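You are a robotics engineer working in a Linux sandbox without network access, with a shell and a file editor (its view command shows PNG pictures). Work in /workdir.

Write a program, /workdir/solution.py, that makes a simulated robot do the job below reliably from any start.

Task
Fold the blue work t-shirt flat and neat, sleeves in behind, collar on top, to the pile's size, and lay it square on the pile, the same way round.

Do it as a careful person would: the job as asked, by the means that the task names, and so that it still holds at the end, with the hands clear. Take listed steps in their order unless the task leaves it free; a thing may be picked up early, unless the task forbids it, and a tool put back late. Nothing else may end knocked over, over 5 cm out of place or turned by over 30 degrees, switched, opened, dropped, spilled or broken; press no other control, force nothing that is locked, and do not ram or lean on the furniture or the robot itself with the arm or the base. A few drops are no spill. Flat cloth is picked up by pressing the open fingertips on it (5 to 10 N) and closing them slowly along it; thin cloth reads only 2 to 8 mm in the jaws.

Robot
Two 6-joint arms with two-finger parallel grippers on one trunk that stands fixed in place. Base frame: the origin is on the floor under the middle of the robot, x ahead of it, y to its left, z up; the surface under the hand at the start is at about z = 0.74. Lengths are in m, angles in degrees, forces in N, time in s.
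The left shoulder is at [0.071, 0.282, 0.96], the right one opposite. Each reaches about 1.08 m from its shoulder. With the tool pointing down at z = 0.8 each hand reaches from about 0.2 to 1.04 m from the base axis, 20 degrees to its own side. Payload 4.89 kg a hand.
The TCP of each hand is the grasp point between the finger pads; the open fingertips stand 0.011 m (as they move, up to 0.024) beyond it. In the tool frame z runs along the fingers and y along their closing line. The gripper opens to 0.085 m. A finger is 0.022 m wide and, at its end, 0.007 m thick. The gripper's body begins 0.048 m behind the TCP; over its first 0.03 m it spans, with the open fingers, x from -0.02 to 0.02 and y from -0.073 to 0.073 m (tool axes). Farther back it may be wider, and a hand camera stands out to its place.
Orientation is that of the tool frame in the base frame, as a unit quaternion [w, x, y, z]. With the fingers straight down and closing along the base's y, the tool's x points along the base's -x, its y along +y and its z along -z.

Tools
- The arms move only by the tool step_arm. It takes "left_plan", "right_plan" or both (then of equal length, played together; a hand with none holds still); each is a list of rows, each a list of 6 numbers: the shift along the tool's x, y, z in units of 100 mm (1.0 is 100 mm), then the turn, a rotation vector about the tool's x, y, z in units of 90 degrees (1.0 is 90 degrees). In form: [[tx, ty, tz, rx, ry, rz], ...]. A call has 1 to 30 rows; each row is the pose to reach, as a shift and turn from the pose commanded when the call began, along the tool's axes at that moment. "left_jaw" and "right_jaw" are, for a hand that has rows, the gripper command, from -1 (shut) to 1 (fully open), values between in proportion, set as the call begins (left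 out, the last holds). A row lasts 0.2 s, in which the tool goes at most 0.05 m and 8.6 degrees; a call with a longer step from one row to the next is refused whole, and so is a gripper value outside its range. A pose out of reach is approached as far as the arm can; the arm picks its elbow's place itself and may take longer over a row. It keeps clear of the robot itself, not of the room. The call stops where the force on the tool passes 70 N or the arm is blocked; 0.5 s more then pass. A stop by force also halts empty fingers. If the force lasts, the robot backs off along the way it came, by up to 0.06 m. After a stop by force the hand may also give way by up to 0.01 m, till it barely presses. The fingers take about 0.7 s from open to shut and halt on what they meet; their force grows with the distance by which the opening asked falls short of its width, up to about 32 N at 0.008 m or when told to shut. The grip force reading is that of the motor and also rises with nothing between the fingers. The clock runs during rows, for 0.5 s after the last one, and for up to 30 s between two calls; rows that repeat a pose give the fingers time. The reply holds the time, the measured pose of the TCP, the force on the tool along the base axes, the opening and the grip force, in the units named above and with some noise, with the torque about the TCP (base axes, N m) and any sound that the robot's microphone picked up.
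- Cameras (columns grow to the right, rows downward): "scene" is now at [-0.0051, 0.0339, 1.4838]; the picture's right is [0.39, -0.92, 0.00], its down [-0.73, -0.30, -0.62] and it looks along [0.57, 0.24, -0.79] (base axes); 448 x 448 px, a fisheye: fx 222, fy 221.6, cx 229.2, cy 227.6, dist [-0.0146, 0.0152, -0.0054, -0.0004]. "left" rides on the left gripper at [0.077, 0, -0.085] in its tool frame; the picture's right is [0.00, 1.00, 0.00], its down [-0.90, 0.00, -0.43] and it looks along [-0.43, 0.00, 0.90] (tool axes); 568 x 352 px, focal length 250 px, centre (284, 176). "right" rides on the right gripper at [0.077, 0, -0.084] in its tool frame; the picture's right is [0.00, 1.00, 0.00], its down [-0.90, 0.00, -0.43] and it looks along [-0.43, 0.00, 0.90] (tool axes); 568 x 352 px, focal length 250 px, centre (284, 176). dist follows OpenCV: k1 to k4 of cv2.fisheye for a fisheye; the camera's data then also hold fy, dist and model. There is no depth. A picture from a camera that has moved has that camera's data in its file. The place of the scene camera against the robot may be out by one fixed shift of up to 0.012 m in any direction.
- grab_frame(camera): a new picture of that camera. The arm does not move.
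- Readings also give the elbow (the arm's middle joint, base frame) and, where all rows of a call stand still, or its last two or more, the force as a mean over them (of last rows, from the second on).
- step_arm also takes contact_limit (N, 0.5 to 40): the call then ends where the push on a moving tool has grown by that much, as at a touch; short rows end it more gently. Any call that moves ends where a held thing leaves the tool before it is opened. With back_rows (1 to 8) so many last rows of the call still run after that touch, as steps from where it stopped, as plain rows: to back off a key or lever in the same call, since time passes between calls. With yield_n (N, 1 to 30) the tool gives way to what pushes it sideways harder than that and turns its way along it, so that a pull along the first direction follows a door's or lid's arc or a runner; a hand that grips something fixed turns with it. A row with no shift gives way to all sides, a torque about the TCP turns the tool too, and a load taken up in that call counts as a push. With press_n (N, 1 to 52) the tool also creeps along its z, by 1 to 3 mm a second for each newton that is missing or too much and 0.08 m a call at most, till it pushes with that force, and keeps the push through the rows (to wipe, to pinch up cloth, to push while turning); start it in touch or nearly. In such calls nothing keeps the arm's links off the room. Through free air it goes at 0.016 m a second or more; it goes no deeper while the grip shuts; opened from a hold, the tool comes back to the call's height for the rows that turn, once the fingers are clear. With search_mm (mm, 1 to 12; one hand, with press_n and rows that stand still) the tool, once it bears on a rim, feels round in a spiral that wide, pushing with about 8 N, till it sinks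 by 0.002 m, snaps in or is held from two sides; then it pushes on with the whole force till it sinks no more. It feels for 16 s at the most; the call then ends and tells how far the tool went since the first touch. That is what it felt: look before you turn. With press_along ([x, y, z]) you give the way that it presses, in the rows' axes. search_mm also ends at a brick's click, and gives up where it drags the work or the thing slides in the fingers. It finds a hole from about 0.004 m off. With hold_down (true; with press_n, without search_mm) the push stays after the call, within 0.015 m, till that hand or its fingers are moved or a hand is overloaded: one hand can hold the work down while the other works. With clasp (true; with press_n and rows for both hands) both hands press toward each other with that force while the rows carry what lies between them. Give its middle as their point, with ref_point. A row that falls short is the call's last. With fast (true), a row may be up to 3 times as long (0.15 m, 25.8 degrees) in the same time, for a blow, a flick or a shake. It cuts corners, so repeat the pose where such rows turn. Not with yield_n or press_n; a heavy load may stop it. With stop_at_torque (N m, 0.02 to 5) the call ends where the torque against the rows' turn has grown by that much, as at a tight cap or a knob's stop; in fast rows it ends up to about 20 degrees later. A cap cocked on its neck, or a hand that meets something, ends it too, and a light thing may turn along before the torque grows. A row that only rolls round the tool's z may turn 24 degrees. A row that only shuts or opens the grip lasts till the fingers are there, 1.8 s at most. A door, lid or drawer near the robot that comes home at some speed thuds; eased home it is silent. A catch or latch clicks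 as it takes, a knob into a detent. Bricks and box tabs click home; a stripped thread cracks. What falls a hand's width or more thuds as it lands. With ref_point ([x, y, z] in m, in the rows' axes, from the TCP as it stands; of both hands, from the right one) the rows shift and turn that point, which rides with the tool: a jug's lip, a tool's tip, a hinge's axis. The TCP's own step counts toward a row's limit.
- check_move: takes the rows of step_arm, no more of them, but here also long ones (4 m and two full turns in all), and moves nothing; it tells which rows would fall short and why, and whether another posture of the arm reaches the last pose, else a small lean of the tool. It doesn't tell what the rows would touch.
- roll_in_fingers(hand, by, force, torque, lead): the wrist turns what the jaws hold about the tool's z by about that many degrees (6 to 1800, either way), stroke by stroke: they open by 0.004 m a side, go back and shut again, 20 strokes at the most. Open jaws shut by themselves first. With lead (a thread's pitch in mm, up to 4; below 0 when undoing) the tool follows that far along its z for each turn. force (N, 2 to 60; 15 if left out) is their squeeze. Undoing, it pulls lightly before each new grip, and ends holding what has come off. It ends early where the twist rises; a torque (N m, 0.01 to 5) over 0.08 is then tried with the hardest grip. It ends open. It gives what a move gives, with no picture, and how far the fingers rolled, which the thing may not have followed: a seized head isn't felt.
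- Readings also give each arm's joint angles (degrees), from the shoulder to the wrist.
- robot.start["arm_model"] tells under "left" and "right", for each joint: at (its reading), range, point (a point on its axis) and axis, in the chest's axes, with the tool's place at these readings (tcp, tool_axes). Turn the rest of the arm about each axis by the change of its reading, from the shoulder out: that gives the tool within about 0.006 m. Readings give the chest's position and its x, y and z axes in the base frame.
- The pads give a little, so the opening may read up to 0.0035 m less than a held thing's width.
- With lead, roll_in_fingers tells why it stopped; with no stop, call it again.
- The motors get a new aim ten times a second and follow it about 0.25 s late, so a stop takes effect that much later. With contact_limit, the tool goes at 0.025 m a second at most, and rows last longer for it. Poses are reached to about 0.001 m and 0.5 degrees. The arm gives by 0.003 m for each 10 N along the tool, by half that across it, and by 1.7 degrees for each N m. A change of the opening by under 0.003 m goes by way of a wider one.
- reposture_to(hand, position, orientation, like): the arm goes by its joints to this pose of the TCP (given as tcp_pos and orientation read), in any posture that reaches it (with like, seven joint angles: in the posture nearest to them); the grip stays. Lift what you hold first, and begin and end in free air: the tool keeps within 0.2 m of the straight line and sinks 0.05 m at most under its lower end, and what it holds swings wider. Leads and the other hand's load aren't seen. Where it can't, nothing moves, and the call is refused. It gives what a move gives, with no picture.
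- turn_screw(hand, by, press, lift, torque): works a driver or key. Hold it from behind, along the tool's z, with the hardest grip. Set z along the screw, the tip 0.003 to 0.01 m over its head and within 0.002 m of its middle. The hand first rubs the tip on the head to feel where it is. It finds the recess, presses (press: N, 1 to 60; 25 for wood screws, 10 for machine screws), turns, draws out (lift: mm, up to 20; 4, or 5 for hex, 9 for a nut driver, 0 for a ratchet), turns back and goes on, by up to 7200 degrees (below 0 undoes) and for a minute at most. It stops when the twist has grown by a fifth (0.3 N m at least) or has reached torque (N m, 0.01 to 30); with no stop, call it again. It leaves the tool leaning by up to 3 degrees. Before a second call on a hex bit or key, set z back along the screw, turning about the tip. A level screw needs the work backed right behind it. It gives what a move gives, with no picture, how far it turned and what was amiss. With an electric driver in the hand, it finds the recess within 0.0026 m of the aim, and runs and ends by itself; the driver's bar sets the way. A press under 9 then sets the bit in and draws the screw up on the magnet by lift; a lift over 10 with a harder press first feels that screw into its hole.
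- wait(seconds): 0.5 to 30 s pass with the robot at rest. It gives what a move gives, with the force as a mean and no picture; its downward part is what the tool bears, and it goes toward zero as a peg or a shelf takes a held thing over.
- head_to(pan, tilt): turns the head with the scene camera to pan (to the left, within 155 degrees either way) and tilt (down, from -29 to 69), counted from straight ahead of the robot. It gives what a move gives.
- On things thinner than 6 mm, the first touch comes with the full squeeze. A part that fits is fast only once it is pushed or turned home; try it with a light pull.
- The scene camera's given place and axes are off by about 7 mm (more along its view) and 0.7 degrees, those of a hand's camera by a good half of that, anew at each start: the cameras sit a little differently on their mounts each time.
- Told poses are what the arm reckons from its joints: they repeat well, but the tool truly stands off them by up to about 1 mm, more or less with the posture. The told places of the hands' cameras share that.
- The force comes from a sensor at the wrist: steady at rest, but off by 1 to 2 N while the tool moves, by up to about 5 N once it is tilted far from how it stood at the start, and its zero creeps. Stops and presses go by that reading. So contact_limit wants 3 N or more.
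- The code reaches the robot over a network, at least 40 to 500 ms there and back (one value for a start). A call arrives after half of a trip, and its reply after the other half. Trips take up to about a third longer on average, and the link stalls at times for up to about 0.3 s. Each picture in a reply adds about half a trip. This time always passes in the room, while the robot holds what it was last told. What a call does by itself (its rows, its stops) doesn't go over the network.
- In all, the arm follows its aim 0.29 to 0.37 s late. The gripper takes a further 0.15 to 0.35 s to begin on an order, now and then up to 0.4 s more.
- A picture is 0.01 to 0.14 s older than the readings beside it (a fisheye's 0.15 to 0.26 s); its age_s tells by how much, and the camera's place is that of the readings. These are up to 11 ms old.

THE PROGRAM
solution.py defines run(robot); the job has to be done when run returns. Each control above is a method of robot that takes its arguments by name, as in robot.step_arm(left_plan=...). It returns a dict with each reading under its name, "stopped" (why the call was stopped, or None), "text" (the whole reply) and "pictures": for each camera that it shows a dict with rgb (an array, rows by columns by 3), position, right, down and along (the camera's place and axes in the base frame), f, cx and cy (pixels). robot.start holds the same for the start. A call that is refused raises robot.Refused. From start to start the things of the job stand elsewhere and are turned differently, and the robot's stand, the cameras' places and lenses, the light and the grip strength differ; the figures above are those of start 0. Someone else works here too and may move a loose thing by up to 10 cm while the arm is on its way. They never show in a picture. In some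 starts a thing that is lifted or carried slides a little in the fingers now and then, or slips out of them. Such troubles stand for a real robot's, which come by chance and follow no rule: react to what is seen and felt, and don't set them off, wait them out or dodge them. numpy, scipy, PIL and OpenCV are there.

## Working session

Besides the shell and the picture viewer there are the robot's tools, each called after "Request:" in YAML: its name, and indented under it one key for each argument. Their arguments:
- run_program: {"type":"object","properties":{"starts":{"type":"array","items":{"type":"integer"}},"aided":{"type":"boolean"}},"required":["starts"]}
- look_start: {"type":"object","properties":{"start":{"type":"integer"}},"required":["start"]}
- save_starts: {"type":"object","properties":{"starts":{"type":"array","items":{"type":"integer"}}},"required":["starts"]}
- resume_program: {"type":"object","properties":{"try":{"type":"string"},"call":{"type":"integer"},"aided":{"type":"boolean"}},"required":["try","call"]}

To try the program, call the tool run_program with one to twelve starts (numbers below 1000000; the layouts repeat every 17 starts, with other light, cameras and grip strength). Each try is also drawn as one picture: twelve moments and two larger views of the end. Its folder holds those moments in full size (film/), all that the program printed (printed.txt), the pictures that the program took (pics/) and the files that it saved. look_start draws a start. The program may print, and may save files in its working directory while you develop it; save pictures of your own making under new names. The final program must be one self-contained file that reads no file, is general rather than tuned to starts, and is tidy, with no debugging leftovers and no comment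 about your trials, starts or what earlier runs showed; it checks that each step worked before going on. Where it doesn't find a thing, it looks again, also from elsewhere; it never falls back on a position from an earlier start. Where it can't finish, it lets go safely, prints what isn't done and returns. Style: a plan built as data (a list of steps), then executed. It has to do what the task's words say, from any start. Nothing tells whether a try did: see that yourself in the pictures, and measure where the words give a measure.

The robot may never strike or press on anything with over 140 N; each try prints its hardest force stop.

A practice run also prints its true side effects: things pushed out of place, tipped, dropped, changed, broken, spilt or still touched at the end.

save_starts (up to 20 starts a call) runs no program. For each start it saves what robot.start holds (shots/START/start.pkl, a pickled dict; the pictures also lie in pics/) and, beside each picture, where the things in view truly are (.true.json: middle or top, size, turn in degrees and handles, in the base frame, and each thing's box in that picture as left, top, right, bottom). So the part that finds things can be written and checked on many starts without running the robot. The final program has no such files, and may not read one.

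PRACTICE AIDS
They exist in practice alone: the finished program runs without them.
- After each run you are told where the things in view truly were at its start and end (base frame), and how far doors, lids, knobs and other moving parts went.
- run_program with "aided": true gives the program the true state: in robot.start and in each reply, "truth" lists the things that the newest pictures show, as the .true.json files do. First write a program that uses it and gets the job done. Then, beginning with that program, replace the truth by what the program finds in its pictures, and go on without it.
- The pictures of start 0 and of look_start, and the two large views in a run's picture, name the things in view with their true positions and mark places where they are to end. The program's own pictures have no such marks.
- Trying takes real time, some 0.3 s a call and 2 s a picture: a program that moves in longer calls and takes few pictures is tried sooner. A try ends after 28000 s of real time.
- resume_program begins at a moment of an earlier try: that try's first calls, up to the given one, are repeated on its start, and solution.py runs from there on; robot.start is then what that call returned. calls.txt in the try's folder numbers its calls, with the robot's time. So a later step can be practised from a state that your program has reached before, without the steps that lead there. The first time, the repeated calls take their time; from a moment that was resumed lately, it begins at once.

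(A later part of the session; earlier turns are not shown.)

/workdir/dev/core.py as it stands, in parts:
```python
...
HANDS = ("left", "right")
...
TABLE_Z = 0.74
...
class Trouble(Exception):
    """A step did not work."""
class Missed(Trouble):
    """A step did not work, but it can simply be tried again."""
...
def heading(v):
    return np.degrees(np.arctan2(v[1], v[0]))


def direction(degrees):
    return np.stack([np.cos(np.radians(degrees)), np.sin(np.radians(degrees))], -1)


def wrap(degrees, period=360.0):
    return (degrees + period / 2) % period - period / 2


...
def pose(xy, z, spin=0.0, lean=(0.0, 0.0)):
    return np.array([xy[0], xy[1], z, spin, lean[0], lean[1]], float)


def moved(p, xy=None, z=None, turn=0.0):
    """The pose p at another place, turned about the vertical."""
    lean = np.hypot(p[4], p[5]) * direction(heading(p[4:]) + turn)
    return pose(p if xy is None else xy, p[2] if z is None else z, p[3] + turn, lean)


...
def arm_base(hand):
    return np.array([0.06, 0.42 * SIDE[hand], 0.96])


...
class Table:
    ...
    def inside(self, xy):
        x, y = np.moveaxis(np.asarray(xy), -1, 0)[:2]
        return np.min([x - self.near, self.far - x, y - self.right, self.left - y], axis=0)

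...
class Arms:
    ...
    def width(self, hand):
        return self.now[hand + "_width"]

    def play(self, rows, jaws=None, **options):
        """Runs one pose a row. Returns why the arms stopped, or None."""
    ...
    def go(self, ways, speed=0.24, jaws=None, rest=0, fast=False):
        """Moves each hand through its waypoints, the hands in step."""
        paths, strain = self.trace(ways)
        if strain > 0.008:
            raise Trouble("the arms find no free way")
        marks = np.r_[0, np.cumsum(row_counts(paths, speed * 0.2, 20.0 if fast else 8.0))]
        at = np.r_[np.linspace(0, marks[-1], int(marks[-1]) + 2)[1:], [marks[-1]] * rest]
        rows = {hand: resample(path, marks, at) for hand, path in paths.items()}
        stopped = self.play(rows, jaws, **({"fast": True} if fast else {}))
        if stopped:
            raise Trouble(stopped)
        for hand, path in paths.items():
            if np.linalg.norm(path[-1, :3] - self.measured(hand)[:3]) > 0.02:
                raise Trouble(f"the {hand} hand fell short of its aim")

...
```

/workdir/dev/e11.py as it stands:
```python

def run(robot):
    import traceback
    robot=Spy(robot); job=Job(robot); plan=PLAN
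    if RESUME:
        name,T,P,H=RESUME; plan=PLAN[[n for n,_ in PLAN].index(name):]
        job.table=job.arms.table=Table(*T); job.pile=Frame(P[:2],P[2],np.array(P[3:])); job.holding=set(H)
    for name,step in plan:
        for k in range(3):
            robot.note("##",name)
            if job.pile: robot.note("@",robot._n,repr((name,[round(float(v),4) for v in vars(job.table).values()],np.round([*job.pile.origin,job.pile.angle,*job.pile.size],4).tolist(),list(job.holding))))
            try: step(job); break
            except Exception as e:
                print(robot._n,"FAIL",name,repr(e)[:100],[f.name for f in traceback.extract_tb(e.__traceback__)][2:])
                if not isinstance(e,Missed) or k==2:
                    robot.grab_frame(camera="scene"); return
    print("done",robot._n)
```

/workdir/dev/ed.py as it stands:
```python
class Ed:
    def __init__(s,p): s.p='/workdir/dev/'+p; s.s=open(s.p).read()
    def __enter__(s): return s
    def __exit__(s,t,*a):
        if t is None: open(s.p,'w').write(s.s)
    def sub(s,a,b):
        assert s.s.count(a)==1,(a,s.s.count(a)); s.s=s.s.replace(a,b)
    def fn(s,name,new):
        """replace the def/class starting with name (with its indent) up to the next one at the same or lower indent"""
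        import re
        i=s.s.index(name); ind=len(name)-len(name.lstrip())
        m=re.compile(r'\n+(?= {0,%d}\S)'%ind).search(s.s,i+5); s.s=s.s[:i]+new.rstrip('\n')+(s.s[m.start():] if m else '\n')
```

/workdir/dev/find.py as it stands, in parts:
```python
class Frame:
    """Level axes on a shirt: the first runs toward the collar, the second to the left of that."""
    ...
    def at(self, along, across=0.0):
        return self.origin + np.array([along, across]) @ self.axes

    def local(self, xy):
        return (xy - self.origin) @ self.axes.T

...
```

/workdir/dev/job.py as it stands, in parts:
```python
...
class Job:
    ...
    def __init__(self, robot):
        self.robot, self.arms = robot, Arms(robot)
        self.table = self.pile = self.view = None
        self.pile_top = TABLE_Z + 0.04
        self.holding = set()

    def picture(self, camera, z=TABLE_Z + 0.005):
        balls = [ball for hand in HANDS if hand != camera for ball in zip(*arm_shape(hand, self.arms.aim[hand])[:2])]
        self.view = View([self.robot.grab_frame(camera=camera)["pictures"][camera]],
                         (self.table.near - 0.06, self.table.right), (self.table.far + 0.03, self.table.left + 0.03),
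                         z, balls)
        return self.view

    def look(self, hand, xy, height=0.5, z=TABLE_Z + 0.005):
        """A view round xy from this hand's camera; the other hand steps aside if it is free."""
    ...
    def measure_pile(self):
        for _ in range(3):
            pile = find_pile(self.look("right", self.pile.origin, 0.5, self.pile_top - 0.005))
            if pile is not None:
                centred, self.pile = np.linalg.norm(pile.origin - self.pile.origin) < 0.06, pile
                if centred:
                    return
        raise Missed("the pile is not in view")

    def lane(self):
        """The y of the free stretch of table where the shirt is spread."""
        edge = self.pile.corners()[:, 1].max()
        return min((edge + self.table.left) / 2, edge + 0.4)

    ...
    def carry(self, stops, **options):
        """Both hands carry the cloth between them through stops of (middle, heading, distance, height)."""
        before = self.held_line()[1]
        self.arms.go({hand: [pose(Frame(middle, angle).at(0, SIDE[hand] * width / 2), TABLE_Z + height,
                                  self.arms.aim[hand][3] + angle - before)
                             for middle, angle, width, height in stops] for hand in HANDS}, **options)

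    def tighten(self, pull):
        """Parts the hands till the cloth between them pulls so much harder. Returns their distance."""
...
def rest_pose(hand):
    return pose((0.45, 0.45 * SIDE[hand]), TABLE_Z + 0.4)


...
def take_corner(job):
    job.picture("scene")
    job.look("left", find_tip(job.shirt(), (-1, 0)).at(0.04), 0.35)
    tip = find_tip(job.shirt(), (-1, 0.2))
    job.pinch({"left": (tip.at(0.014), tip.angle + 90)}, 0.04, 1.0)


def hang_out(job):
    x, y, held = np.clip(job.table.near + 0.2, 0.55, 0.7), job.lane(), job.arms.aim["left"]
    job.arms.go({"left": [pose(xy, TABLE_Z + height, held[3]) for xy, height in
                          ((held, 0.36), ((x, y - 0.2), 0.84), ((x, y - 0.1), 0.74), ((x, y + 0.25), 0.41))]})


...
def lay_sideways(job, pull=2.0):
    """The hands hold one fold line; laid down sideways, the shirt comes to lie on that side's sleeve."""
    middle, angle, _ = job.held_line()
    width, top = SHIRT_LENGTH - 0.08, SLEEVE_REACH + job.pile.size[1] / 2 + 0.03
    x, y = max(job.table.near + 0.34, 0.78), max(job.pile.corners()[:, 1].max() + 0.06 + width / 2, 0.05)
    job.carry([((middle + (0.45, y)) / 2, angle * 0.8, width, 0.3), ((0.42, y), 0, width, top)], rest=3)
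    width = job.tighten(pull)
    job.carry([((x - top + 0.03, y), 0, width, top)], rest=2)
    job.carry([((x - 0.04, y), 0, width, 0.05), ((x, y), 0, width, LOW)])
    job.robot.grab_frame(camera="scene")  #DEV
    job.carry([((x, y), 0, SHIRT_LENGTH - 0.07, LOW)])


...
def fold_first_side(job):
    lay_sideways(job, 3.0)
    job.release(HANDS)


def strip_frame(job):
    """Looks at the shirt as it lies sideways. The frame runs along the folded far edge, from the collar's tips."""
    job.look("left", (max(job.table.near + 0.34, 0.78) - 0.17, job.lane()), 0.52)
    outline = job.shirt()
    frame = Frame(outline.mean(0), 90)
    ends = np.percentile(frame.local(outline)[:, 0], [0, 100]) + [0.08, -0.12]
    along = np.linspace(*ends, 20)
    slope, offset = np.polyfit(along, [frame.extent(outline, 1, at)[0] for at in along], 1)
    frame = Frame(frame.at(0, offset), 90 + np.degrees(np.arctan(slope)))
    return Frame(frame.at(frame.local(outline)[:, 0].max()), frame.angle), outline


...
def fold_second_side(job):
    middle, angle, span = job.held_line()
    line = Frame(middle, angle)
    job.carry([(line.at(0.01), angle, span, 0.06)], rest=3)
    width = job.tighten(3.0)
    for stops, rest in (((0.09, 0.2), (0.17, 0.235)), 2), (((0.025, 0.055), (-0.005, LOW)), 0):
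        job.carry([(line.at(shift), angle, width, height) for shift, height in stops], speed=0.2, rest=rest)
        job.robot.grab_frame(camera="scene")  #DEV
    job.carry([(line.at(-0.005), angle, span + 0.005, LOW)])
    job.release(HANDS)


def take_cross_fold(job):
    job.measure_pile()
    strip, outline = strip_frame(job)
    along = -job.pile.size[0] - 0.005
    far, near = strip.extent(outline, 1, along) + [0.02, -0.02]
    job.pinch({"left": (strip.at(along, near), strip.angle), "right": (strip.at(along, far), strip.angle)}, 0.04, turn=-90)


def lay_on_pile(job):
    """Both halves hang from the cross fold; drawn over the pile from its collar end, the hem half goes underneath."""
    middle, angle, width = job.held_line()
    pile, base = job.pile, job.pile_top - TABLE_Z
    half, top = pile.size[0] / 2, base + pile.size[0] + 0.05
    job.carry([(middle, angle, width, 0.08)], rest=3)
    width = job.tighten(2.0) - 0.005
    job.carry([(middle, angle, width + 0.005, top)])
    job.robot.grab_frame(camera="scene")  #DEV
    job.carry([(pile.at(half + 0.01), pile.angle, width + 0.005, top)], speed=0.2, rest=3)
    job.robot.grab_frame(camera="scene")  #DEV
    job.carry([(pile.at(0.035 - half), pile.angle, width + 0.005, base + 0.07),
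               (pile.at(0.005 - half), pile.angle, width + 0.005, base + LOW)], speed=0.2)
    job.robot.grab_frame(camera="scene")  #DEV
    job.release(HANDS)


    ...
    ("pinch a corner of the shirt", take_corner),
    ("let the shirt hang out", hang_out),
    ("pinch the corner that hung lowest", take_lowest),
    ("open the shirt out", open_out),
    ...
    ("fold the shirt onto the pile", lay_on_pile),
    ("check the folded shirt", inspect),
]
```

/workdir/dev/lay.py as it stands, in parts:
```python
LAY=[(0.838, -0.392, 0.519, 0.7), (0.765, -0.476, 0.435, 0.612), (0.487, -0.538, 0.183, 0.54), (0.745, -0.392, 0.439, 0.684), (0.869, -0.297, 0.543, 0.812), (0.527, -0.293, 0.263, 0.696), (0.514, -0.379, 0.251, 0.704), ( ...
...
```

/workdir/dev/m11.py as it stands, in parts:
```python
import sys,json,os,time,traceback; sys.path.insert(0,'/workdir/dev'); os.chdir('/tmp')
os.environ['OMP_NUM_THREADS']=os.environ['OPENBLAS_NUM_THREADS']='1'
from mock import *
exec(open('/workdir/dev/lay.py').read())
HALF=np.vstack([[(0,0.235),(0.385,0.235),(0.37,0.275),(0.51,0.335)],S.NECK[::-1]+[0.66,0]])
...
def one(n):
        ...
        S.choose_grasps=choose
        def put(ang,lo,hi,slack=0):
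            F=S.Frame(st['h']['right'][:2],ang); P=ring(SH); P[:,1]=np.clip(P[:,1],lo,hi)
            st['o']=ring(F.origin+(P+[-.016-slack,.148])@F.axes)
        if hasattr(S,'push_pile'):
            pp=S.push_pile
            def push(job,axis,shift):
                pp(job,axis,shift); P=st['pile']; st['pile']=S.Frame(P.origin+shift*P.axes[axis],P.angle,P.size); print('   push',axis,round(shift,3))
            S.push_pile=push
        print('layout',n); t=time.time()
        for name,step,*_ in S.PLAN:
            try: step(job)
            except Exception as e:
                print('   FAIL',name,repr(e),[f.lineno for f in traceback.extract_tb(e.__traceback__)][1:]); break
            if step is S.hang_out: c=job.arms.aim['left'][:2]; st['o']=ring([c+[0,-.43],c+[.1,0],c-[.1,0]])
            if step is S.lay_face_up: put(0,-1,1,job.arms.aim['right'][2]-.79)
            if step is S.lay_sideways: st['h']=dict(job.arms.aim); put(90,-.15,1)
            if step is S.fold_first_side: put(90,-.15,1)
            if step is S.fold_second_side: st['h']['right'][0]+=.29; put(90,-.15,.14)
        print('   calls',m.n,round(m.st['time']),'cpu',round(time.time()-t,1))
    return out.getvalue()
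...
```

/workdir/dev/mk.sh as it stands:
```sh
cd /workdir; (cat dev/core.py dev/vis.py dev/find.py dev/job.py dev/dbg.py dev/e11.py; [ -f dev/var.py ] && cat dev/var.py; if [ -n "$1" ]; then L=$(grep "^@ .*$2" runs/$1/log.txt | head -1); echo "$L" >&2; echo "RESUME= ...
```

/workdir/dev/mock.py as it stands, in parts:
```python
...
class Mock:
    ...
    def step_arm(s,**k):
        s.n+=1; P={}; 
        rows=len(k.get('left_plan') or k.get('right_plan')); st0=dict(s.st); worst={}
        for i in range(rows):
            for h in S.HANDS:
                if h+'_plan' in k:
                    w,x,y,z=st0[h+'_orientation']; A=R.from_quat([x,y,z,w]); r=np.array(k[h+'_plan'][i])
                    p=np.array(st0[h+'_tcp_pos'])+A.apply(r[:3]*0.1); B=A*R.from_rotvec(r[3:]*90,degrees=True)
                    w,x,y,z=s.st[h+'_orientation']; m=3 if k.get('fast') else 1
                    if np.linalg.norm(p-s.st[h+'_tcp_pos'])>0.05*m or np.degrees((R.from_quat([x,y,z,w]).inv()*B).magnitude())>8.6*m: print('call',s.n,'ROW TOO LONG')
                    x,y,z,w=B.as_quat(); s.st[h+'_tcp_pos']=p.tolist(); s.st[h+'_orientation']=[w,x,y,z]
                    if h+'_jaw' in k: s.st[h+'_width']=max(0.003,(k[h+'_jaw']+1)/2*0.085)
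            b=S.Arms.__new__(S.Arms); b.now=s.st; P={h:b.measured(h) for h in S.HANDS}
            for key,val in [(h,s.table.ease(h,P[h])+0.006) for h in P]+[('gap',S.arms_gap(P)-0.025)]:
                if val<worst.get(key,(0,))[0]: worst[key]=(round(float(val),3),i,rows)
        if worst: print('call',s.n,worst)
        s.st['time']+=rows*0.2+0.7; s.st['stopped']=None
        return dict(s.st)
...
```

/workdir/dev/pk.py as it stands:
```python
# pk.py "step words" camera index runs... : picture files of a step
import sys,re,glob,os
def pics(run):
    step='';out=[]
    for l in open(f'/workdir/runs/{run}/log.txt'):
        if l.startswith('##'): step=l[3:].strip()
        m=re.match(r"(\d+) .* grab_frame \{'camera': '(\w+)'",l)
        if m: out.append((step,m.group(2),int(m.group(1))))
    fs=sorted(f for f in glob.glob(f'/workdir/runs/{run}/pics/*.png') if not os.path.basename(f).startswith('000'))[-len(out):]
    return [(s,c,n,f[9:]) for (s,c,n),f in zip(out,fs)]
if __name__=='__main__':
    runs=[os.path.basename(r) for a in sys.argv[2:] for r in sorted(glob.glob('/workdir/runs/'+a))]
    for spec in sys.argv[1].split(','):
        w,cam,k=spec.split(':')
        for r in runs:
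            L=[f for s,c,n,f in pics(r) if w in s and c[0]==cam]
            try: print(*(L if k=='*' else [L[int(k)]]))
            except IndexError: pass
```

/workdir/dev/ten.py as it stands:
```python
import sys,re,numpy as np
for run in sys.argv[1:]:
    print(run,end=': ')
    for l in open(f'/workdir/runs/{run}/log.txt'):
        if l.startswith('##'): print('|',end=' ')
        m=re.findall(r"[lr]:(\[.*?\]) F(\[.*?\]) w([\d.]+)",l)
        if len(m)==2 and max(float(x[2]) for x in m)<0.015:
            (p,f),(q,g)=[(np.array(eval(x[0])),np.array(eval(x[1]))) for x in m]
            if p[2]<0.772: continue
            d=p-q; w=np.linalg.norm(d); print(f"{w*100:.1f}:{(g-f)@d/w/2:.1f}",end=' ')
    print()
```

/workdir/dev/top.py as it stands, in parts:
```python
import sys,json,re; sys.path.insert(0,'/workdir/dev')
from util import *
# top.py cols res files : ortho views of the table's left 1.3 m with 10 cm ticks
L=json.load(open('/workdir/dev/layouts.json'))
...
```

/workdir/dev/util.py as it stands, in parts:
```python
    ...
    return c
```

```bash
cd /workdir; rm dev/var.py
python3 - <<'E'
import sys; sys.path.insert(0,'/workdir/dev')
from ed import Ed
with Ed('job.py') as e:
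    e.sub("self.pile_top - 0.005","self.pile_top - 0.016")
    e.sub("        self.holding = set()\n","        self.holding = set()\n        self.pile_shift = np.zeros(2)\n")
    e.fn("def hang_out",'''def lift(job):
    held = job.arms.aim["left"]
    over = (np.clip(job.table.near + 0.2, 0.55, 0.7), job.lane() - 0.1)
    job.arms.go({"left": [pose(held, TABLE_Z + 0.36, held[3]), pose(over, TABLE_Z + 0.84, held[3])]})


def first_fold_x(table):
    return max(table.near + 0.33, 0.76)


def handy_shift(table, pile):
    """The least shift of the pile that brings both it and the work beside it within reach of the two hands."""
    shifts = np.stack(np.meshgrid(*[np.arange(-0.3, 0.301, 0.01)] * 2), -1).reshape(-1, 2) @ pile.axes
    corners = pile.corners() + shifts[:, None]
    edge = corners[..., 1].max(1)
    cross_fold = np.c_[np.full(len(edge), first_fold_x(table) - 0.02), edge + 0.31]
    lacks = [np.linalg.norm(corners[:, 0] - arm_base("left")[:2], axis=1) - 1.0,
             np.linalg.norm(cross_fold - arm_base("right")[:2], axis=1) - 0.96,
             0.8 - (table.left - edge), 3 * (0.02 - table.inside(corners).min(1))]
    return shifts[np.argmin(20 * np.maximum(lacks, 0).sum(0) + np.abs(shifts @ pile.axes.T).sum(1))]


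def slide_pile(job, shift):
    """Draws the pile along with the open fingertips pressed lightly on its top."""
    arms, before = job.arms, job.pile.origin
    arms.go({"right": [pose(before, job.pile_top + 0.05)]}, 0.5, fast=True)
    above = arms.aim["right"]
    if not arms.play({"right": [moved(above, z=z) for z in np.arange(above[2], TABLE_Z + 0.02, -0.003)]}, contact_limit=4):
        raise Missed("the pile is not under the hand")
    arms.play({"right": [moved(arms.aim["right"], before + shift * max(part, 0)) for part in np.linspace(-0.2, 1, 24)]},
              press_n=8.0)
    arms.play({"right": [moved(arms.aim["right"], z=job.pile_top + 0.05)]})
    job.pile.origin = before + shift
    job.measure_pile()
    job.pile_shift += job.pile.origin - before


def make_room(job):
    if np.linalg.norm(handy_shift(job.table, job.pile)) > 0.025:
        job.measure_pile()
        slide_pile(job, handy_shift(job.table, job.pile))


def push_pile(job, axis, shift):
    """Pushes the pile along one of its axes with the open fingertips, low on its side."""
    arms, pile = job.arms, job.pile
    way = np.sign(shift) * pile.axes[axis]
    side = pile.origin - way * (pile.size[axis] / 2 + 0.013)
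    for along, height, speed in ((-0.03, 0.15, 0.24), (-0.03, 0.019, 0.15), (abs(shift), 0.019, 0.08)):
        arms.go({"right": [pose(side + along * way, TABLE_Z + height, wrap(heading(way), 180), 15 * way)]}, speed)
    arms.play({"right": [moved(arms.aim["right"], side + (abs(shift) - 0.03) * way)] * 2})
    arms.go({"right": [moved(arms.aim["right"], side + (abs(shift) - 0.05) * way, z) for z in (None, TABLE_Z + 0.15)]})


def restore_pile(job):
    job.measure_pile()
    home = job.pile.origin - job.pile_shift
    for _ in range(4):
        job.pile_shift = job.pile.origin - home
        way = job.pile.local(home)
        if np.abs(way).max() < 0.02:
            return
        axis = np.abs(way).argmax()
        push_pile(job, axis, way[axis])
        job.measure_pile()
    raise Trouble("the pile is not back in its place")


def trail(job):
    held, y = job.arms.aim["left"], job.lane()
    job.arms.go({"left": [pose((held[0], y + across), TABLE_Z + height, held[3])
                          for across, height in ((-0.2, 0.84), (-0.1, 0.74), (0.25, 0.41))],
                 "right": [rest_pose("right")] * 3})
''')
    e.sub('''    ("let the shirt hang out", hang_out),
''','''    ("let the shirt hang out", lift),
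    ("bring the pile within reach of both hands", make_room),
    ("trail the shirt over the table", trail),
''')
    e.sub('''    ("check the folded shirt", inspect),
''','''    ("check the folded shirt", inspect),
    ("push the pile back to its place", restore_pile),
''')
    e.sub("x, y = max(job.table.near + 0.34, 0.78), max(job.pile.corners()[:, 1].max() + 0.06 + width / 2, 0.05)","x, y = first_fold_x(job.table), max(job.pile.corners()[:, 1].max() + 0.06 + width / 2, 0.05)")
    e.sub("(max(job.table.near + 0.34, 0.78) - 0.17","(first_fold_x(job.table) - 0.17")
    e.sub('''    job.picture("scene")
    job.look("left", find_tip''','''    job.picture("scene")
    job.look("left", find_tip''')
with Ed('m11.py') as e:
    e.sub("S.hang_out","S.trail")
    e.sub("            S.push_pile=push\n","""            S.push_pile=push
            sl=S.slide_pile
            def slide(job,shift):
                P=st['pile']; st['pile']=S.Frame(P.origin+shift,P.angle,P.size); print('   slide',shift); sl(job,shift)
            S.slide_pile=slide
""")
with Ed('mock.py') as e: e.sub("s.st['stopped']=None","s.st['stopped']='touch' if 'contact_limit' in k else None")
E
sh dev/mk.sh; python3 dev/m11.py | cut -c1-150 | tr '\n' ' ' | sed 's/layout/\nL/g; s/  */ /g'
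```

```text
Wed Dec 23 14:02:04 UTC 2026

L 0 slide [-0.078 0.049] call 14 ROW TOO LONG take_cross_fold cost 63 [ 0.58 0.17 0.76 0. 28. 0. ] [ 0.83 0.17 0.76 0. 20. 0. ] push 1 -0.07 push 0 0.06 calls 138 216 cpu 3.6 
L 1 slide [-0.118 0.132] call 14 ROW TOO LONG push 1 -0.13 push 0 0.12 calls 138 220 cpu 3.5 
L 2 calls 119 179 cpu 3.1 
L 3 slide [-0.073 0.104] call 14 ROW TOO LONG push 1 -0.09 push 0 0.09 calls 138 219 cpu 3.6 
L 4 slide [-0.08184099 -0.03875632] call 14 ROW TOO LONG take_cross_fold cost 87 [ 0.6 0.18 0.76 -0. 28. -0. ] [ 0.85 0.18 0.76 -0. 28. -0. ] push 0 0.09 calls 132 205 cpu 3.3 
L 5 calls 118 177 cpu 3.0 
L 6 calls 118 177 cpu 2.8 
L 7 slide [-0.12741785 0.10131481] call 14 ROW TOO LONG take_cross_fold cost 62 [ 0.57 0.18 0.76 -0. 28. -0. ] [ 0.82 0.18 0.76 0. 20. 0. ] push 1 -0.12 push 0 0.11 calls 138 218 cpu 3.4 
L 8 slide [-0.07521987 -0.20234122] call 14 ROW TOO LONG take_cross_fold cost 185 [0.62 0.24 0.76 0. 0. 0. ] [ 0.87 0.24 0.76 40. 30.64 25.71] FAIL fold the shirt onto the pile Trouble('the arms find no free way') [836, 569, 223] calls 117 181 cpu 3.2 
L 9 slide [-0.06728832 -0.01929461] call 14 ROW TOO LONG take_cross_fold cost 62 [ 0.53 0.21 0.76 0. 28. 0. ] [ 0.78 0.21 0.76 0. 20. 0. ] push 0 0.07 calls 131 205 cpu 3.2 
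L 10 calls 118 176 cpu 3.0 
L 11 calls 118 176 cpu 2.9 
L 12 slide [-0.06990407 -0.00366352] call 14 ROW TOO LONG push 0 0.07 calls 131 205 cpu 3.6 
L 13 slide [-0.04460176 0.02259831] call 14 ROW TOO LONG take_cross_fold cost 40 [ 0.5 0.18 0.76 0. 10. 0. ] [ 0.75 0.18 0.76 0. 10. 0. ] push 0 0.04 push 1 -0.03 calls 136 215 cpu 3.5 
L 14 slide [-0.07548806 0.06325783] call 14 ROW TOO LONG push 0 0.09 push 1 -0.04 calls 138 217 cpu 3.5 
L 15 calls 118 177 cpu 2.5 
L 16 slide [-0.12726545 -0.15166906] call 14 ROW TOO LONG take_cross_fold cost 62 [ 0.55 0.19 0.76 0. 28. 0. ] [ 0.8 0.19 0.76 -0. 20. -0. ] push 0 0.14 push 1 0.14 calls 138 219 cpu 1.9 
```

```bash
cd /workdir; python3 - <<'E'
import sys; sys.path.insert(0,'/workdir/dev')
from ed import Ed
with Ed('job.py') as e:
    e.sub('''    arms.play({"right": [moved(arms.aim["right"], z=job.pile_top + 0.05)]})''','''    arms.go({"right": [moved(arms.aim["right"], z=job.pile_top + 0.06)]})''')
    e.sub('''np.linalg.norm(cross_fold - arm_base("right")[:2], axis=1) - 0.96,''','''2 * (np.linalg.norm(cross_fold - arm_base("right")[:2], axis=1) - 0.96),''')
    e.sub("3 * (0.02 - table","3 * (0.01 - table")
    e.sub("lay_sideways(job, 3.0)","lay_sideways(job, V['pull'])")
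    e.sub("job.tighten(3.0)","job.tighten(V['pull'])")
    e.sub("job.tighten(2.0)","job.tighten(V['xpull'])")
    e.sub('''{"left": (strip.at(along, near), strip.angle), "right": (strip.at(along, far), strip.angle)}, 0.04, turn=-90)''','''{"left": (strip.at(along, near), strip.angle + V['xc']), "right": (strip.at(along, far), strip.angle + V['xc'])}, V['xo'], turn=-90)''')
with Ed('core.py') as e:
    e.sub('''        stopped = self.play(rows, jaws, **({"fast": True} if fast else {}))
        if stopped:
''','''        stopped = self.play(rows, jaws, **({"fast": True} if fast else {}))
        if stopped and "left the tool" in stopped and min(self.width(hand) for hand in HANDS) > 0.02:
            return self.go({hand: way[-1:] for hand, way in ways.items()}, speed, jaws, rest, fast)
        if stopped:
''')
E
cat > dev/var.py <<'E'
V=dict(pull=3,xpull=2,xc=0,xo=0.04)
VARS={2:dict(pull=2,xo=.03),5:dict(pull=5,xpull=4),6:dict(xc=90,xo=.03),10:dict(pull=4,xo=.025,xpull=3),11:{},15:dict(pull=2,xpull=1),0:dict(xo=.03),8:dict(pull=4)}
E
cat >> dev/e11.py <<'E'
E
python3 - <<'E'
import sys; sys.path.insert(0,'/workdir/dev')
from ed import Ed
lay=open('/workdir/dev/lay.py').read().split('SIG')[0]
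with Ed('e11.py') as e:
    e.s=lay+e.s
    e.sub("            try: step(job); break\n","""            try:
                step(job)
                if step is survey: V.update(VARS.get(int(np.argmin([np.hypot(*(l[:2]-job.pile.origin-0.005))+0.3*abs(l[3]-job.table.left) for l in LAY])),{})); print(V)
                break
""")
E
sh dev/mk.sh; python3 dev/m11.py 0 4 8 16| cut -c1-150 | tr '\n' ' ' | sed 's/layout/\nL/g; s/  */ /g'
```

```text
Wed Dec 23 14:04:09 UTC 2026

L 0 slide [-0.087 0.046] take_cross_fold cost 63 [ 0.58 0.16 0.76 -0. 28. -0. ] [ 0.83 0.16 0.76 0. 20. 0. ] push 1 -0.07 push 0 0.07 calls 138 217 cpu 3.3 
L 4 slide [-0.088 -0.083] take_cross_fold cost 64 [ 0.6 0.13 0.76 0. 28. 0. ] [ 0.85 0.13 0.76 -0. 20. -0. ] push 0 0.11 push 1 0.05 calls 138 216 cpu 3.3 
L 8 slide [-0.079 -0.232] take_cross_fold cost 151 [ 0.62 0.21 0.76 0. 20. 0. ] [ 0.87 0.21 0.76 20. 32.89 11.97] FAIL fold the shirt onto the pile Trouble('the arms find no free way') [838, 571, 223] calls 117 181 cpu 3.3 
L 16 slide [-0.127 -0.152] take_cross_fold cost 62 [ 0.55 0.19 0.76 0. 28. 0. ] [ 0.8 0.19 0.76 -0. 20. -0. ] push 0 0.14 push 1 0.14 calls 138 219 cpu 3.3 
```

```bash
cd /workdir; python3 - <<'E'
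import sys; sys.path.insert(0,'/workdir/dev')
from ed import Ed
with Ed('job.py') as e:
    e.sub("    job.carry([(middle, angle, width + 0.005, top)])\n","    job.carry([((min(middle[0], 0.68), middle[1]), angle, width + 0.005, top)])\n")
E
sh dev/mk.sh; python3 dev/m11.py 8| cut -c1-150 | tr '\n' ' ' | sed 's/layout/\nL/g; s/  */ /g'; sed -n 838p solution.py
```

```text
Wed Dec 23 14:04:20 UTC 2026

L 8 slide [-0.079 -0.232] take_cross_fold cost 151 [ 0.62 0.21 0.76 0. 20. 0. ] [ 0.87 0.21 0.76 20. 32.89 11.97] FAIL fold the shirt onto the pile Trouble('the arms find no free way') [838, 571, 223] calls 117 181 cpu 1.5     job.carry([(pile.at(half + 0.01), pile.angle, width + 0.005, top)], speed=0.2, rest=3)
```

```bash
cd /workdir; python3 - <<'E'
import sys; sys.path.insert(0,'/workdir/dev')
from ed import Ed
with Ed('job.py') as e:
    e.fn("def handy_shift",'''def handy_shift(table, pile):
    """The least shift and turn of the pile that bring it, and the work beside it, within reach of the two hands."""
    shifts = np.stack(np.meshgrid(*[np.arange(-0.3, 0.301, 0.01)] * 2), -1).reshape(-1, 2) @ pile.axes
    turns = (0, 5, 10, 15, 20)
    corners = np.array([Frame(pile.origin, pile.angle + turn, pile.size).corners() + shifts[:, None] for turn in turns])
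    edge = corners[..., 1].max(-1)
    cross_fold = np.dstack([np.full(edge.shape, first_fold_x(table) - 0.02), edge + 0.31])
    lacks = [np.linalg.norm(corners[:, :, 0] - arm_base("left")[:2], axis=-1) - 1.0,
             np.linalg.norm(cross_fold - arm_base("right")[:2], axis=-1) - 0.98,
             0.8 - (table.left - edge), 0.02 - table.inside(corners).min(-1)]
    costs = 300 * np.sum(np.maximum(lacks, 0) ** 2, 0) + np.abs(shifts @ pile.axes.T).sum(1) + 0.015 * np.c_[list(turns)]
    turn, shift = np.unravel_index(costs.argmin(), costs.shape)
    return shifts[shift], turns[turn]
''')
    e.fn("def slide_pile",'''def slide_pile(job, shift, turn):
    """Draws the pile along with the open fingertips pressed lightly on its top."""
    arms, before = job.arms, job.pile
    arms.go({"right": [pose(before.origin, job.pile_top + 0.05)]}, 0.5, fast=True)
    way_down = [pose(before.origin, z) for z in np.arange(job.pile_top + 0.05, TABLE_Z + 0.02, -0.003)]
    if not arms.play({"right": way_down}, contact_limit=4):
        raise Missed("the pile is not under the hand")
    arms.play({"right": [moved(arms.aim["right"], before.origin + shift * part, turn=turn * part)
                         for part in np.linspace(-0.2, 1, 24).clip(0)]}, press_n=8.0)
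    arms.go({"right": [moved(arms.aim["right"], z=job.pile_top + 0.06)]})
    job.pile = Frame(before.origin + shift, before.angle, before.size)
    job.measure_pile()
    job.pile_shift += job.pile.origin - before.origin
    job.pile_turn += job.pile.angle - before.angle
''')
    e.sub("        self.pile_shift = np.zeros(2)\n","        self.pile_shift, self.pile_turn = np.zeros(2), 0.0\n")
    e.sub("norm(handy_shift(job.table, job.pile))","norm(handy_shift(job.table, job.pile)[0])")
    e.sub("slide_pile(job, handy_shift","slide_pile(job, *handy_shift")
    e.fn("def push_pile",'''def push_pile(job, axis, shift, turn):
    """Pushes the pile along one of its axes with the open fingertips, low on its side, and steers it round."""
    def at_side(part, gap, height):
        way = np.sign(shift) * direction(pile.angle + 90 * axis + turn * part)
        place = pile.origin + shift * part * pile.axes[axis] - way * (pile.size[axis] / 2 + 0.013 + gap)
        return pose(place, TABLE_Z + height, wrap(pile.angle + 90 * axis, 180) + turn * part, 15 * way)

    pile = job.pile
    job.arms.go({"right": [at_side(0, 0.035, 0.15), at_side(0, 0.03, 0.02)]})
    job.arms.go({"right": [at_side(0, 0, 0.02), at_side(1, 0, 0.02)]}, 0.08)
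    job.arms.go({"right": [at_side(1, 0.04, 0.02)]})
    job.arms.go({"right": [at_side(1, 0.04, 0.15)]})
    job.pile = Frame(pile.origin + shift * pile.axes[axis], pile.angle, pile.size)
''')
    e.fn("def restore_pile",'''def restore_pile(job):
    job.measure_pile()
    for _ in range(4):
        before = job.pile
        way = -job.pile_shift @ before.axes.T
        axis = np.abs(way).argmax()
        if abs(way[axis]) < 0.02:
            return
        push_pile(job, axis, way[axis], np.clip(-job.pile_turn, *80 * abs(way[axis]) * np.array([-1, 1])))
        job.measure_pile()
        job.pile_shift += job.pile.origin - before.origin
        job.pile_turn += job.pile.angle - before.angle
    raise Trouble("the pile is not back in its place")
''')
with Ed('m11.py') as e:
    e.sub("def push(job,axis,shift):","def push(job,axis,shift,turn):")
    e.sub("pp(job,axis,shift); P=st['pile']; st['pile']=S.Frame(P.origin+shift*P.axes[axis],P.angle,","pp(job,axis,shift,turn); P=st['pile']; st['pile']=S.Frame(P.origin+shift*P.axes[axis],P.angle+turn,")
    e.sub("def slide(job,shift):","def slide(job,shift,turn):")
    e.sub("P.angle,P.size); print('   slide',shift); sl(job,shift)","P.angle+turn,P.size); print('   slide',shift.round(2),turn); sl(job,shift,turn)")
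E
sh dev/mk.sh; python3 dev/m11.py | cut -c1-40 | tr '\n' ' ' | sed 's/layout/\nL/g; s/  */ /g'
```

```text
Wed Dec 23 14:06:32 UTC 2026

L 0 slide [-0.07 0.07] 0 take_cross_fold cost 87 [ 0.58 0.19 push 1 -0.09 push 0 0.05 calls 135 213 cpu 4.1 
L 1 slide [-0.12 0.12] 0 push 1 -0.12 push 0 0.12 calls 134 215 cpu 4.2 
L 2 calls 119 179 cpu 3.6 
L 3 slide [-0.08 0.11] 0 push 0 0.1 push 1 -0.09 calls 134 214 cpu 4.4 
L 4 slide [-0.09 -0.03] 0 take_cross_fold cost 111 [ 0.6 0.19 push 0 0.1 calls 130 203 cpu 3.7 
L 5 calls 118 177 cpu 3.3 
L 6 calls 118 177 cpu 3.1 
L 7 slide [-0.13 0.1 ] 0 take_cross_fold cost 62 [ 0.57 0.18 push 1 -0.12 push 0 0.11 calls 134 213 cpu 3.5 
L 8 slide [-0.1 -0.24] 10 take_cross_fold cost 135 [ 0.62 0.19 push 1 0.234 push 0 0.111 calls 135 216 cpu 3.6 
L 9 slide [-0.04 0.02] 0 take_cross_fold cost 84 [ 0.53 0.25 push 1 -0.03 push 0 0.03 calls 134 212 cpu 3.9 
L 10 calls 118 176 cpu 3.2 
L 11 calls 118 176 cpu 3.1 
L 12 slide [-0.06 -0. ] 0 push 0 0.06 calls 129 203 cpu 3.8 
L 13 slide [-0.05 0. ] 0 push 0 0.05 calls 129 203 cpu 3.2 
L 14 slide [-0.08 0.05] 0 push 0 0.09 push 1 -0.03 calls 135 214 cpu 3.7 
L 15 calls 118 177 cpu 2.9 
L 16 slide [-0.09 -0.11] 0 take_cross_fold cost 85 [ 0.55 0.24 push 0 0.1 push 1 0.1 calls 134 213 cpu 1.8 
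```

Request:
run_program:
  starts: [2,5,6,10,11,15,0,8]
  aided: true

```text
start 2: the program ran to its end; ended at 20 s after 16 calls; force stops 0; side effects: none; picture: runs/018_start2/film.png
truly, at the start (base frame, m): blue work t-shirt middle [0.408, -0.195, 0.781], its own corners (two of the hem, then the upper outer ends) [[0.283, -0.127, 0.742], [0.411, -0.177, 0.741], [0.309, -0.254, 0.743], [0.354, -0.105, 0.741]], the middle of its top edge [0.544, -0.229, 0.749], 13% lying open; folded work t-shirt middle [0.487, -0.538, 0.769], turned -84.0 degrees; folded work t-shirt middle [0.492, -0.54, 0.749], turned -87.0 degrees
truly, at the end (base frame, m): blue work t-shirt middle [0.405, -0.194, 0.78], its own corners (two of the hem, then the upper outer ends) [[0.265, -0.115, 0.757], [0.411, -0.177, 0.741], [0.309, -0.254, 0.742], [0.354, -0.103, 0.741]], the middle of its top edge [0.544, -0.229, 0.749], 13% lying open; folded work t-shirt middle [0.487, -0.538, 0.769], turned -84.0 degrees; folded work t-shirt middle [0.492, -0.54, 0.749], turned -87.0 degrees
{'pull': 2, 'xpull': 2, 'xc': 0, 'xo': 0.03}
15 FAIL let the shirt hang out Trouble('stopped in row 5 (left hand): the held thing left the tool; the commanded pose is now the m ['go']

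start 5: the program ran to its end; ended at 294 s after 175 calls; force stops 0; side effects: none; picture: runs/018_start5/film.png
truly, at the start (base frame, m): blue work t-shirt middle [0.415, -0.04, 0.781], its own corners (two of the hem, then the upper outer ends) [[0.275, -0.014, 0.742], [0.413, -0.022, 0.741], [0.34, -0.127, 0.743], [0.336, 0.029, 0.741]], the middle of its top edge [0.555, -0.03, 0.749], 13% lying open; folded work t-shirt middle [0.527, -0.293, 0.769], turned -77.0 degrees; folded work t-shirt middle [0.531, -0.294, 0.749], turned -80.0 degrees
truly, at the end (base frame, m): blue work t-shirt middle [0.526, -0.306, 0.785], its own corners (two of the hem, then the upper outer ends) [[0.578, -0.156, 0.781], [0.619, -0.432, 0.773], [0.609, -0.506, 0.741], [0.525, -0.131, 0.741]], the middle of its top edge [0.695, -0.272, 0.782], 41% lying open
{'pull': 5, 'xpull': 4, 'xc': 0, 'xo': 0.04}
126 FAIL pinch the second fold line Missed('the fingers shut on nothing') ['pinch']
done 175

start 6: the program ran to its end; ended at 132 s after 81 calls; force stops 0; side effects: work tee is still touched; picture: runs/018_start6/film.png
truly, at the start (base frame, m): blue work t-shirt middle [0.527, 0.036, 0.781], its own corners (two of the hem, then the upper outer ends) [[0.398, 0.096, 0.742], [0.53, 0.054, 0.741], [0.433, -0.03, 0.743], [0.468, 0.123, 0.741]], the middle of its top edge [0.665, 0.011, 0.749], 13% lying open; folded work t-shirt middle [0.514, -0.379, 0.769], turned -104.0 degrees; folded work t-shirt middle [0.515, -0.382, 0.749], turned -107.0 degrees
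truly, at the end (base frame, m): blue work t-shirt middle [0.646, 0.136, 0.749], its own corners (two of the hem, then the upper outer ends) [[0.309, 0.312, 0.741], [0.308, -0.088, 0.814], [0.815, -0.093, 0.741], [0.788, 0.362, 0.741]], the middle of its top edge [0.938, 0.158, 0.742], 87% lying open; folded work t-shirt middle [0.514, -0.379, 0.769], turned -104.0 degrees; folded work t-shirt middle [0.515, -0.382, 0.749], turned -107.0 degrees
{'pull': 3, 'xpull': 2, 'xc': 90, 'xo': 0.03}
80 FAIL pinch the shoulder on the first fold line Trouble('the shirt does not lie face up') []

start 10: the program ran to its end; ended at 229 s after 122 calls; force stops 0; side effects: work tee is still touched; picture: runs/018_start10/film.png
truly, at the start (base frame, m): blue work t-shirt middle [0.501, 0.043, 0.781], its own corners (two of the hem, then the upper outer ends) [[0.368, 0.093, 0.742], [0.503, 0.061, 0.741], [0.412, -0.029, 0.743], [0.436, 0.125, 0.741]], the middle of its top edge [0.64, 0.028, 0.749], 13% lying open; folded work t-shirt middle [0.491, -0.289, 0.769], turned -92.0 degrees; folded work t-shirt middle [0.496, -0.3, 0.749], turned -95.0 degrees
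truly, at the end (base frame, m): blue work t-shirt middle [0.477, 0.235, 0.752], its own corners (two of the hem, then the upper outer ends) [[0.294, -0.054, 0.854], [0.681, -0.109, 0.755], [0.767, 0.432, 0.746], [0.351, 0.41, 0.741]], the middle of its top edge [0.41, 0.487, 0.742], 72% lying open; folded work t-shirt middle [0.491, -0.289, 0.769], turned -92.0 degrees; folded work t-shirt middle [0.496, -0.3, 0.749], turned -95.0 degrees
{'pull': 4, 'xpull': 3, 'xc': 0, 'xo': 0.025}
121 FAIL pinch the shoulder on the first fold line Trouble('the shirt does not lie face up') []

start 11: the program ran to its end; ended at 224 s after 145 calls; force stops 0; side effects: none; picture: runs/018_start11/film.png
truly, at the start (base frame, m): blue work t-shirt middle [0.564, 0.065, 0.781], its own corners (two of the hem, then the upper outer ends) [[0.436, 0.127, 0.742], [0.567, 0.083, 0.741], [0.469, 0.001, 0.743], [0.506, 0.153, 0.741]], the middle of its top edge [0.701, 0.038, 0.749], 13% lying open; folded work t-shirt middle [0.608, -0.291, 0.769], turned -89.0 degrees; folded work t-shirt middle [0.614, -0.299, 0.749], turned -92.0 degrees
truly, at the end (base frame, m): blue work t-shirt middle [0.615, 0.224, 0.747], its own corners (two of the hem, then the upper outer ends) [[0.528, -0.132, 0.742], [0.698, -0.099, 0.748], [0.589, 0.396, 0.741], [0.652, 0.381, 0.745]], the middle of its top edge [0.601, 0.533, 0.742], 55% lying open; folded work t-shirt middle [0.61, -0.303, 0.769], turned -97.0 degrees; folded work t-shirt middle [0.614, -0.303, 0.749], turned -93.0 degrees
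{'pull': 3, 'xpull': 2, 'xc': 0, 'xo': 0.04}
136 FAIL pinch the cross fold Missed('the shirt is not in view') ['strip_frame', 'shirt']
140 FAIL pinch the cross fold Missed('the shirt is not in view') ['strip_frame', 'shirt']
144 FAIL pinch the cross fold Missed('the shirt is not in view') ['strip_frame', 'shirt']

start 15: the program ran to its end; ended at 242 s after 148 calls; force stops 0; side effects: work tee is still touched; picture: runs/018_start15/film.png
truly, at the start (base frame, m): blue work t-shirt middle [0.478, -0.057, 0.781], its own corners (two of the hem, then the upper outer ends) [[0.338, -0.034, 0.742], [0.476, -0.039, 0.741], [0.405, -0.145, 0.743], [0.398, 0.011, 0.741]], the middle of its top edge [0.617, -0.044, 0.749], 13% lying open; folded work t-shirt middle [0.512, -0.346, 0.769], turned -70.0 degrees; folded work t-shirt middle [0.516, -0.355, 0.749], turned -73.0 degrees
truly, at the end (base frame, m): blue work t-shirt middle [0.699, 0.179, 0.746], its own corners (two of the hem, then the upper outer ends) [[0.486, 0.505, 0.742], [0.869, 0.563, 0.744], [0.751, 0.027, 0.75], [0.449, -0.007, 0.745]], the middle of its top edge [0.741, -0.113, 0.742], 81% lying open
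{'pull': 2, 'xpull': 1, 'xc': 0, 'xo': 0.04}
147 FAIL open the shirt out Trouble('the hem does not come to lie open') []

start 0: the program ran to its end; ended at 357 s after 186 calls; force stops 0; side effects: none; picture: runs/018_start0/film.png
truly, at the start (base frame, m): blue work t-shirt middle [0.715, 0.051, 0.781], its own corners (two of the hem, then the upper outer ends) [[0.584, 0.108, 0.742], [0.717, 0.069, 0.741], [0.622, -0.017, 0.743], [0.654, 0.136, 0.741]], the middle of its top edge [0.853, 0.029, 0.749], 13% lying open; folded work t-shirt middle [0.838, -0.392, 0.769], turned -73.0 degrees; folded work t-shirt middle [0.842, -0.399, 0.749], turned -76.0 degrees
truly, at the end (base frame, m): blue work t-shirt middle [0.839, -0.361, 0.783], its own corners (two of the hem, then the upper outer ends) [[0.884, -0.189, 0.752], [0.969, -0.454, 0.781], [0.935, -0.495, 0.769], [0.863, -0.178, 0.761]], the middle of its top edge [1.005, -0.31, 0.787], 39% lying open
{'pull': 3, 'xpull': 2, 'xc': 0, 'xo': 0.03}
185 FAIL push the pile back to its place Trouble('the pile is not back in its place') []

start 8: the program ran to its end; ended at 269 s after 133 calls; force stops 0; side effects: tee pile was pushed out of place; picture: runs/018_start8/film.png
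truly, at the start (base frame, m): blue work t-shirt middle [0.824, 0.298, 0.781], its own corners (two of the hem, then the upper outer ends) [[0.701, 0.37, 0.742], [0.828, 0.316, 0.741], [0.723, 0.242, 0.743], [0.773, 0.39, 0.741]], the middle of its top edge [0.958, 0.26, 0.749], 13% lying open; folded work t-shirt middle [0.856, -0.039, 0.769], turned -97.0 degrees; folded work t-shirt middle [0.86, -0.051, 0.749], turned -99.0 degrees
truly, at the end (base frame, m): blue work t-shirt middle [0.731, 0.252, 0.733], its own corners (two of the hem, then the upper outer ends) [[0.563, -0.119, 0.73], [0.808, -0.082, 0.741], [0.708, 0.446, 0.741], [0.541, 0.392, 0.576]], the middle of its top edge [0.749, 0.557, 0.742], 65% lying open; folded work t-shirt middle [0.758, -0.272, 0.769], turned -90.0 degrees; folded work t-shirt middle [0.762, -0.274, 0.749], turned -90.0 degrees
{'pull': 4, 'xpull': 2, 'xc': 0, 'xo': 0.04}
122 FAIL pinch the second fold line Missed('the shirt has moved') ['pinch', 'descend']
127 FAIL pinch the second fold line Missed('the shirt has moved') ['pinch', 'descend']
132 FAIL pinch the second fold line Missed('the shirt has moved') ['pinch', 'descend']
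```

```bash
cd /workdir; rm -f /tmp/a.png; python3 dev/top.py 5 0.003 $(python3 dev/pk.py "the shoulder:l:0" 018_start{5,11,0,8,6}) $(python3 dev/pk.py "second fold:l:0" 018_start{5,11,0,8}) $(python3 dev/pk.py "the shoulder:l:0" 018_start10) $(python3 dev/pk.py "cross fold:l:0" 018_start{5,11,0})  $(python3 dev/pk.py "second fold:l:2" 018_start5) $(python3 dev/pk.py "first side:s:0" 018_start11)
```

```text
(no output)
```

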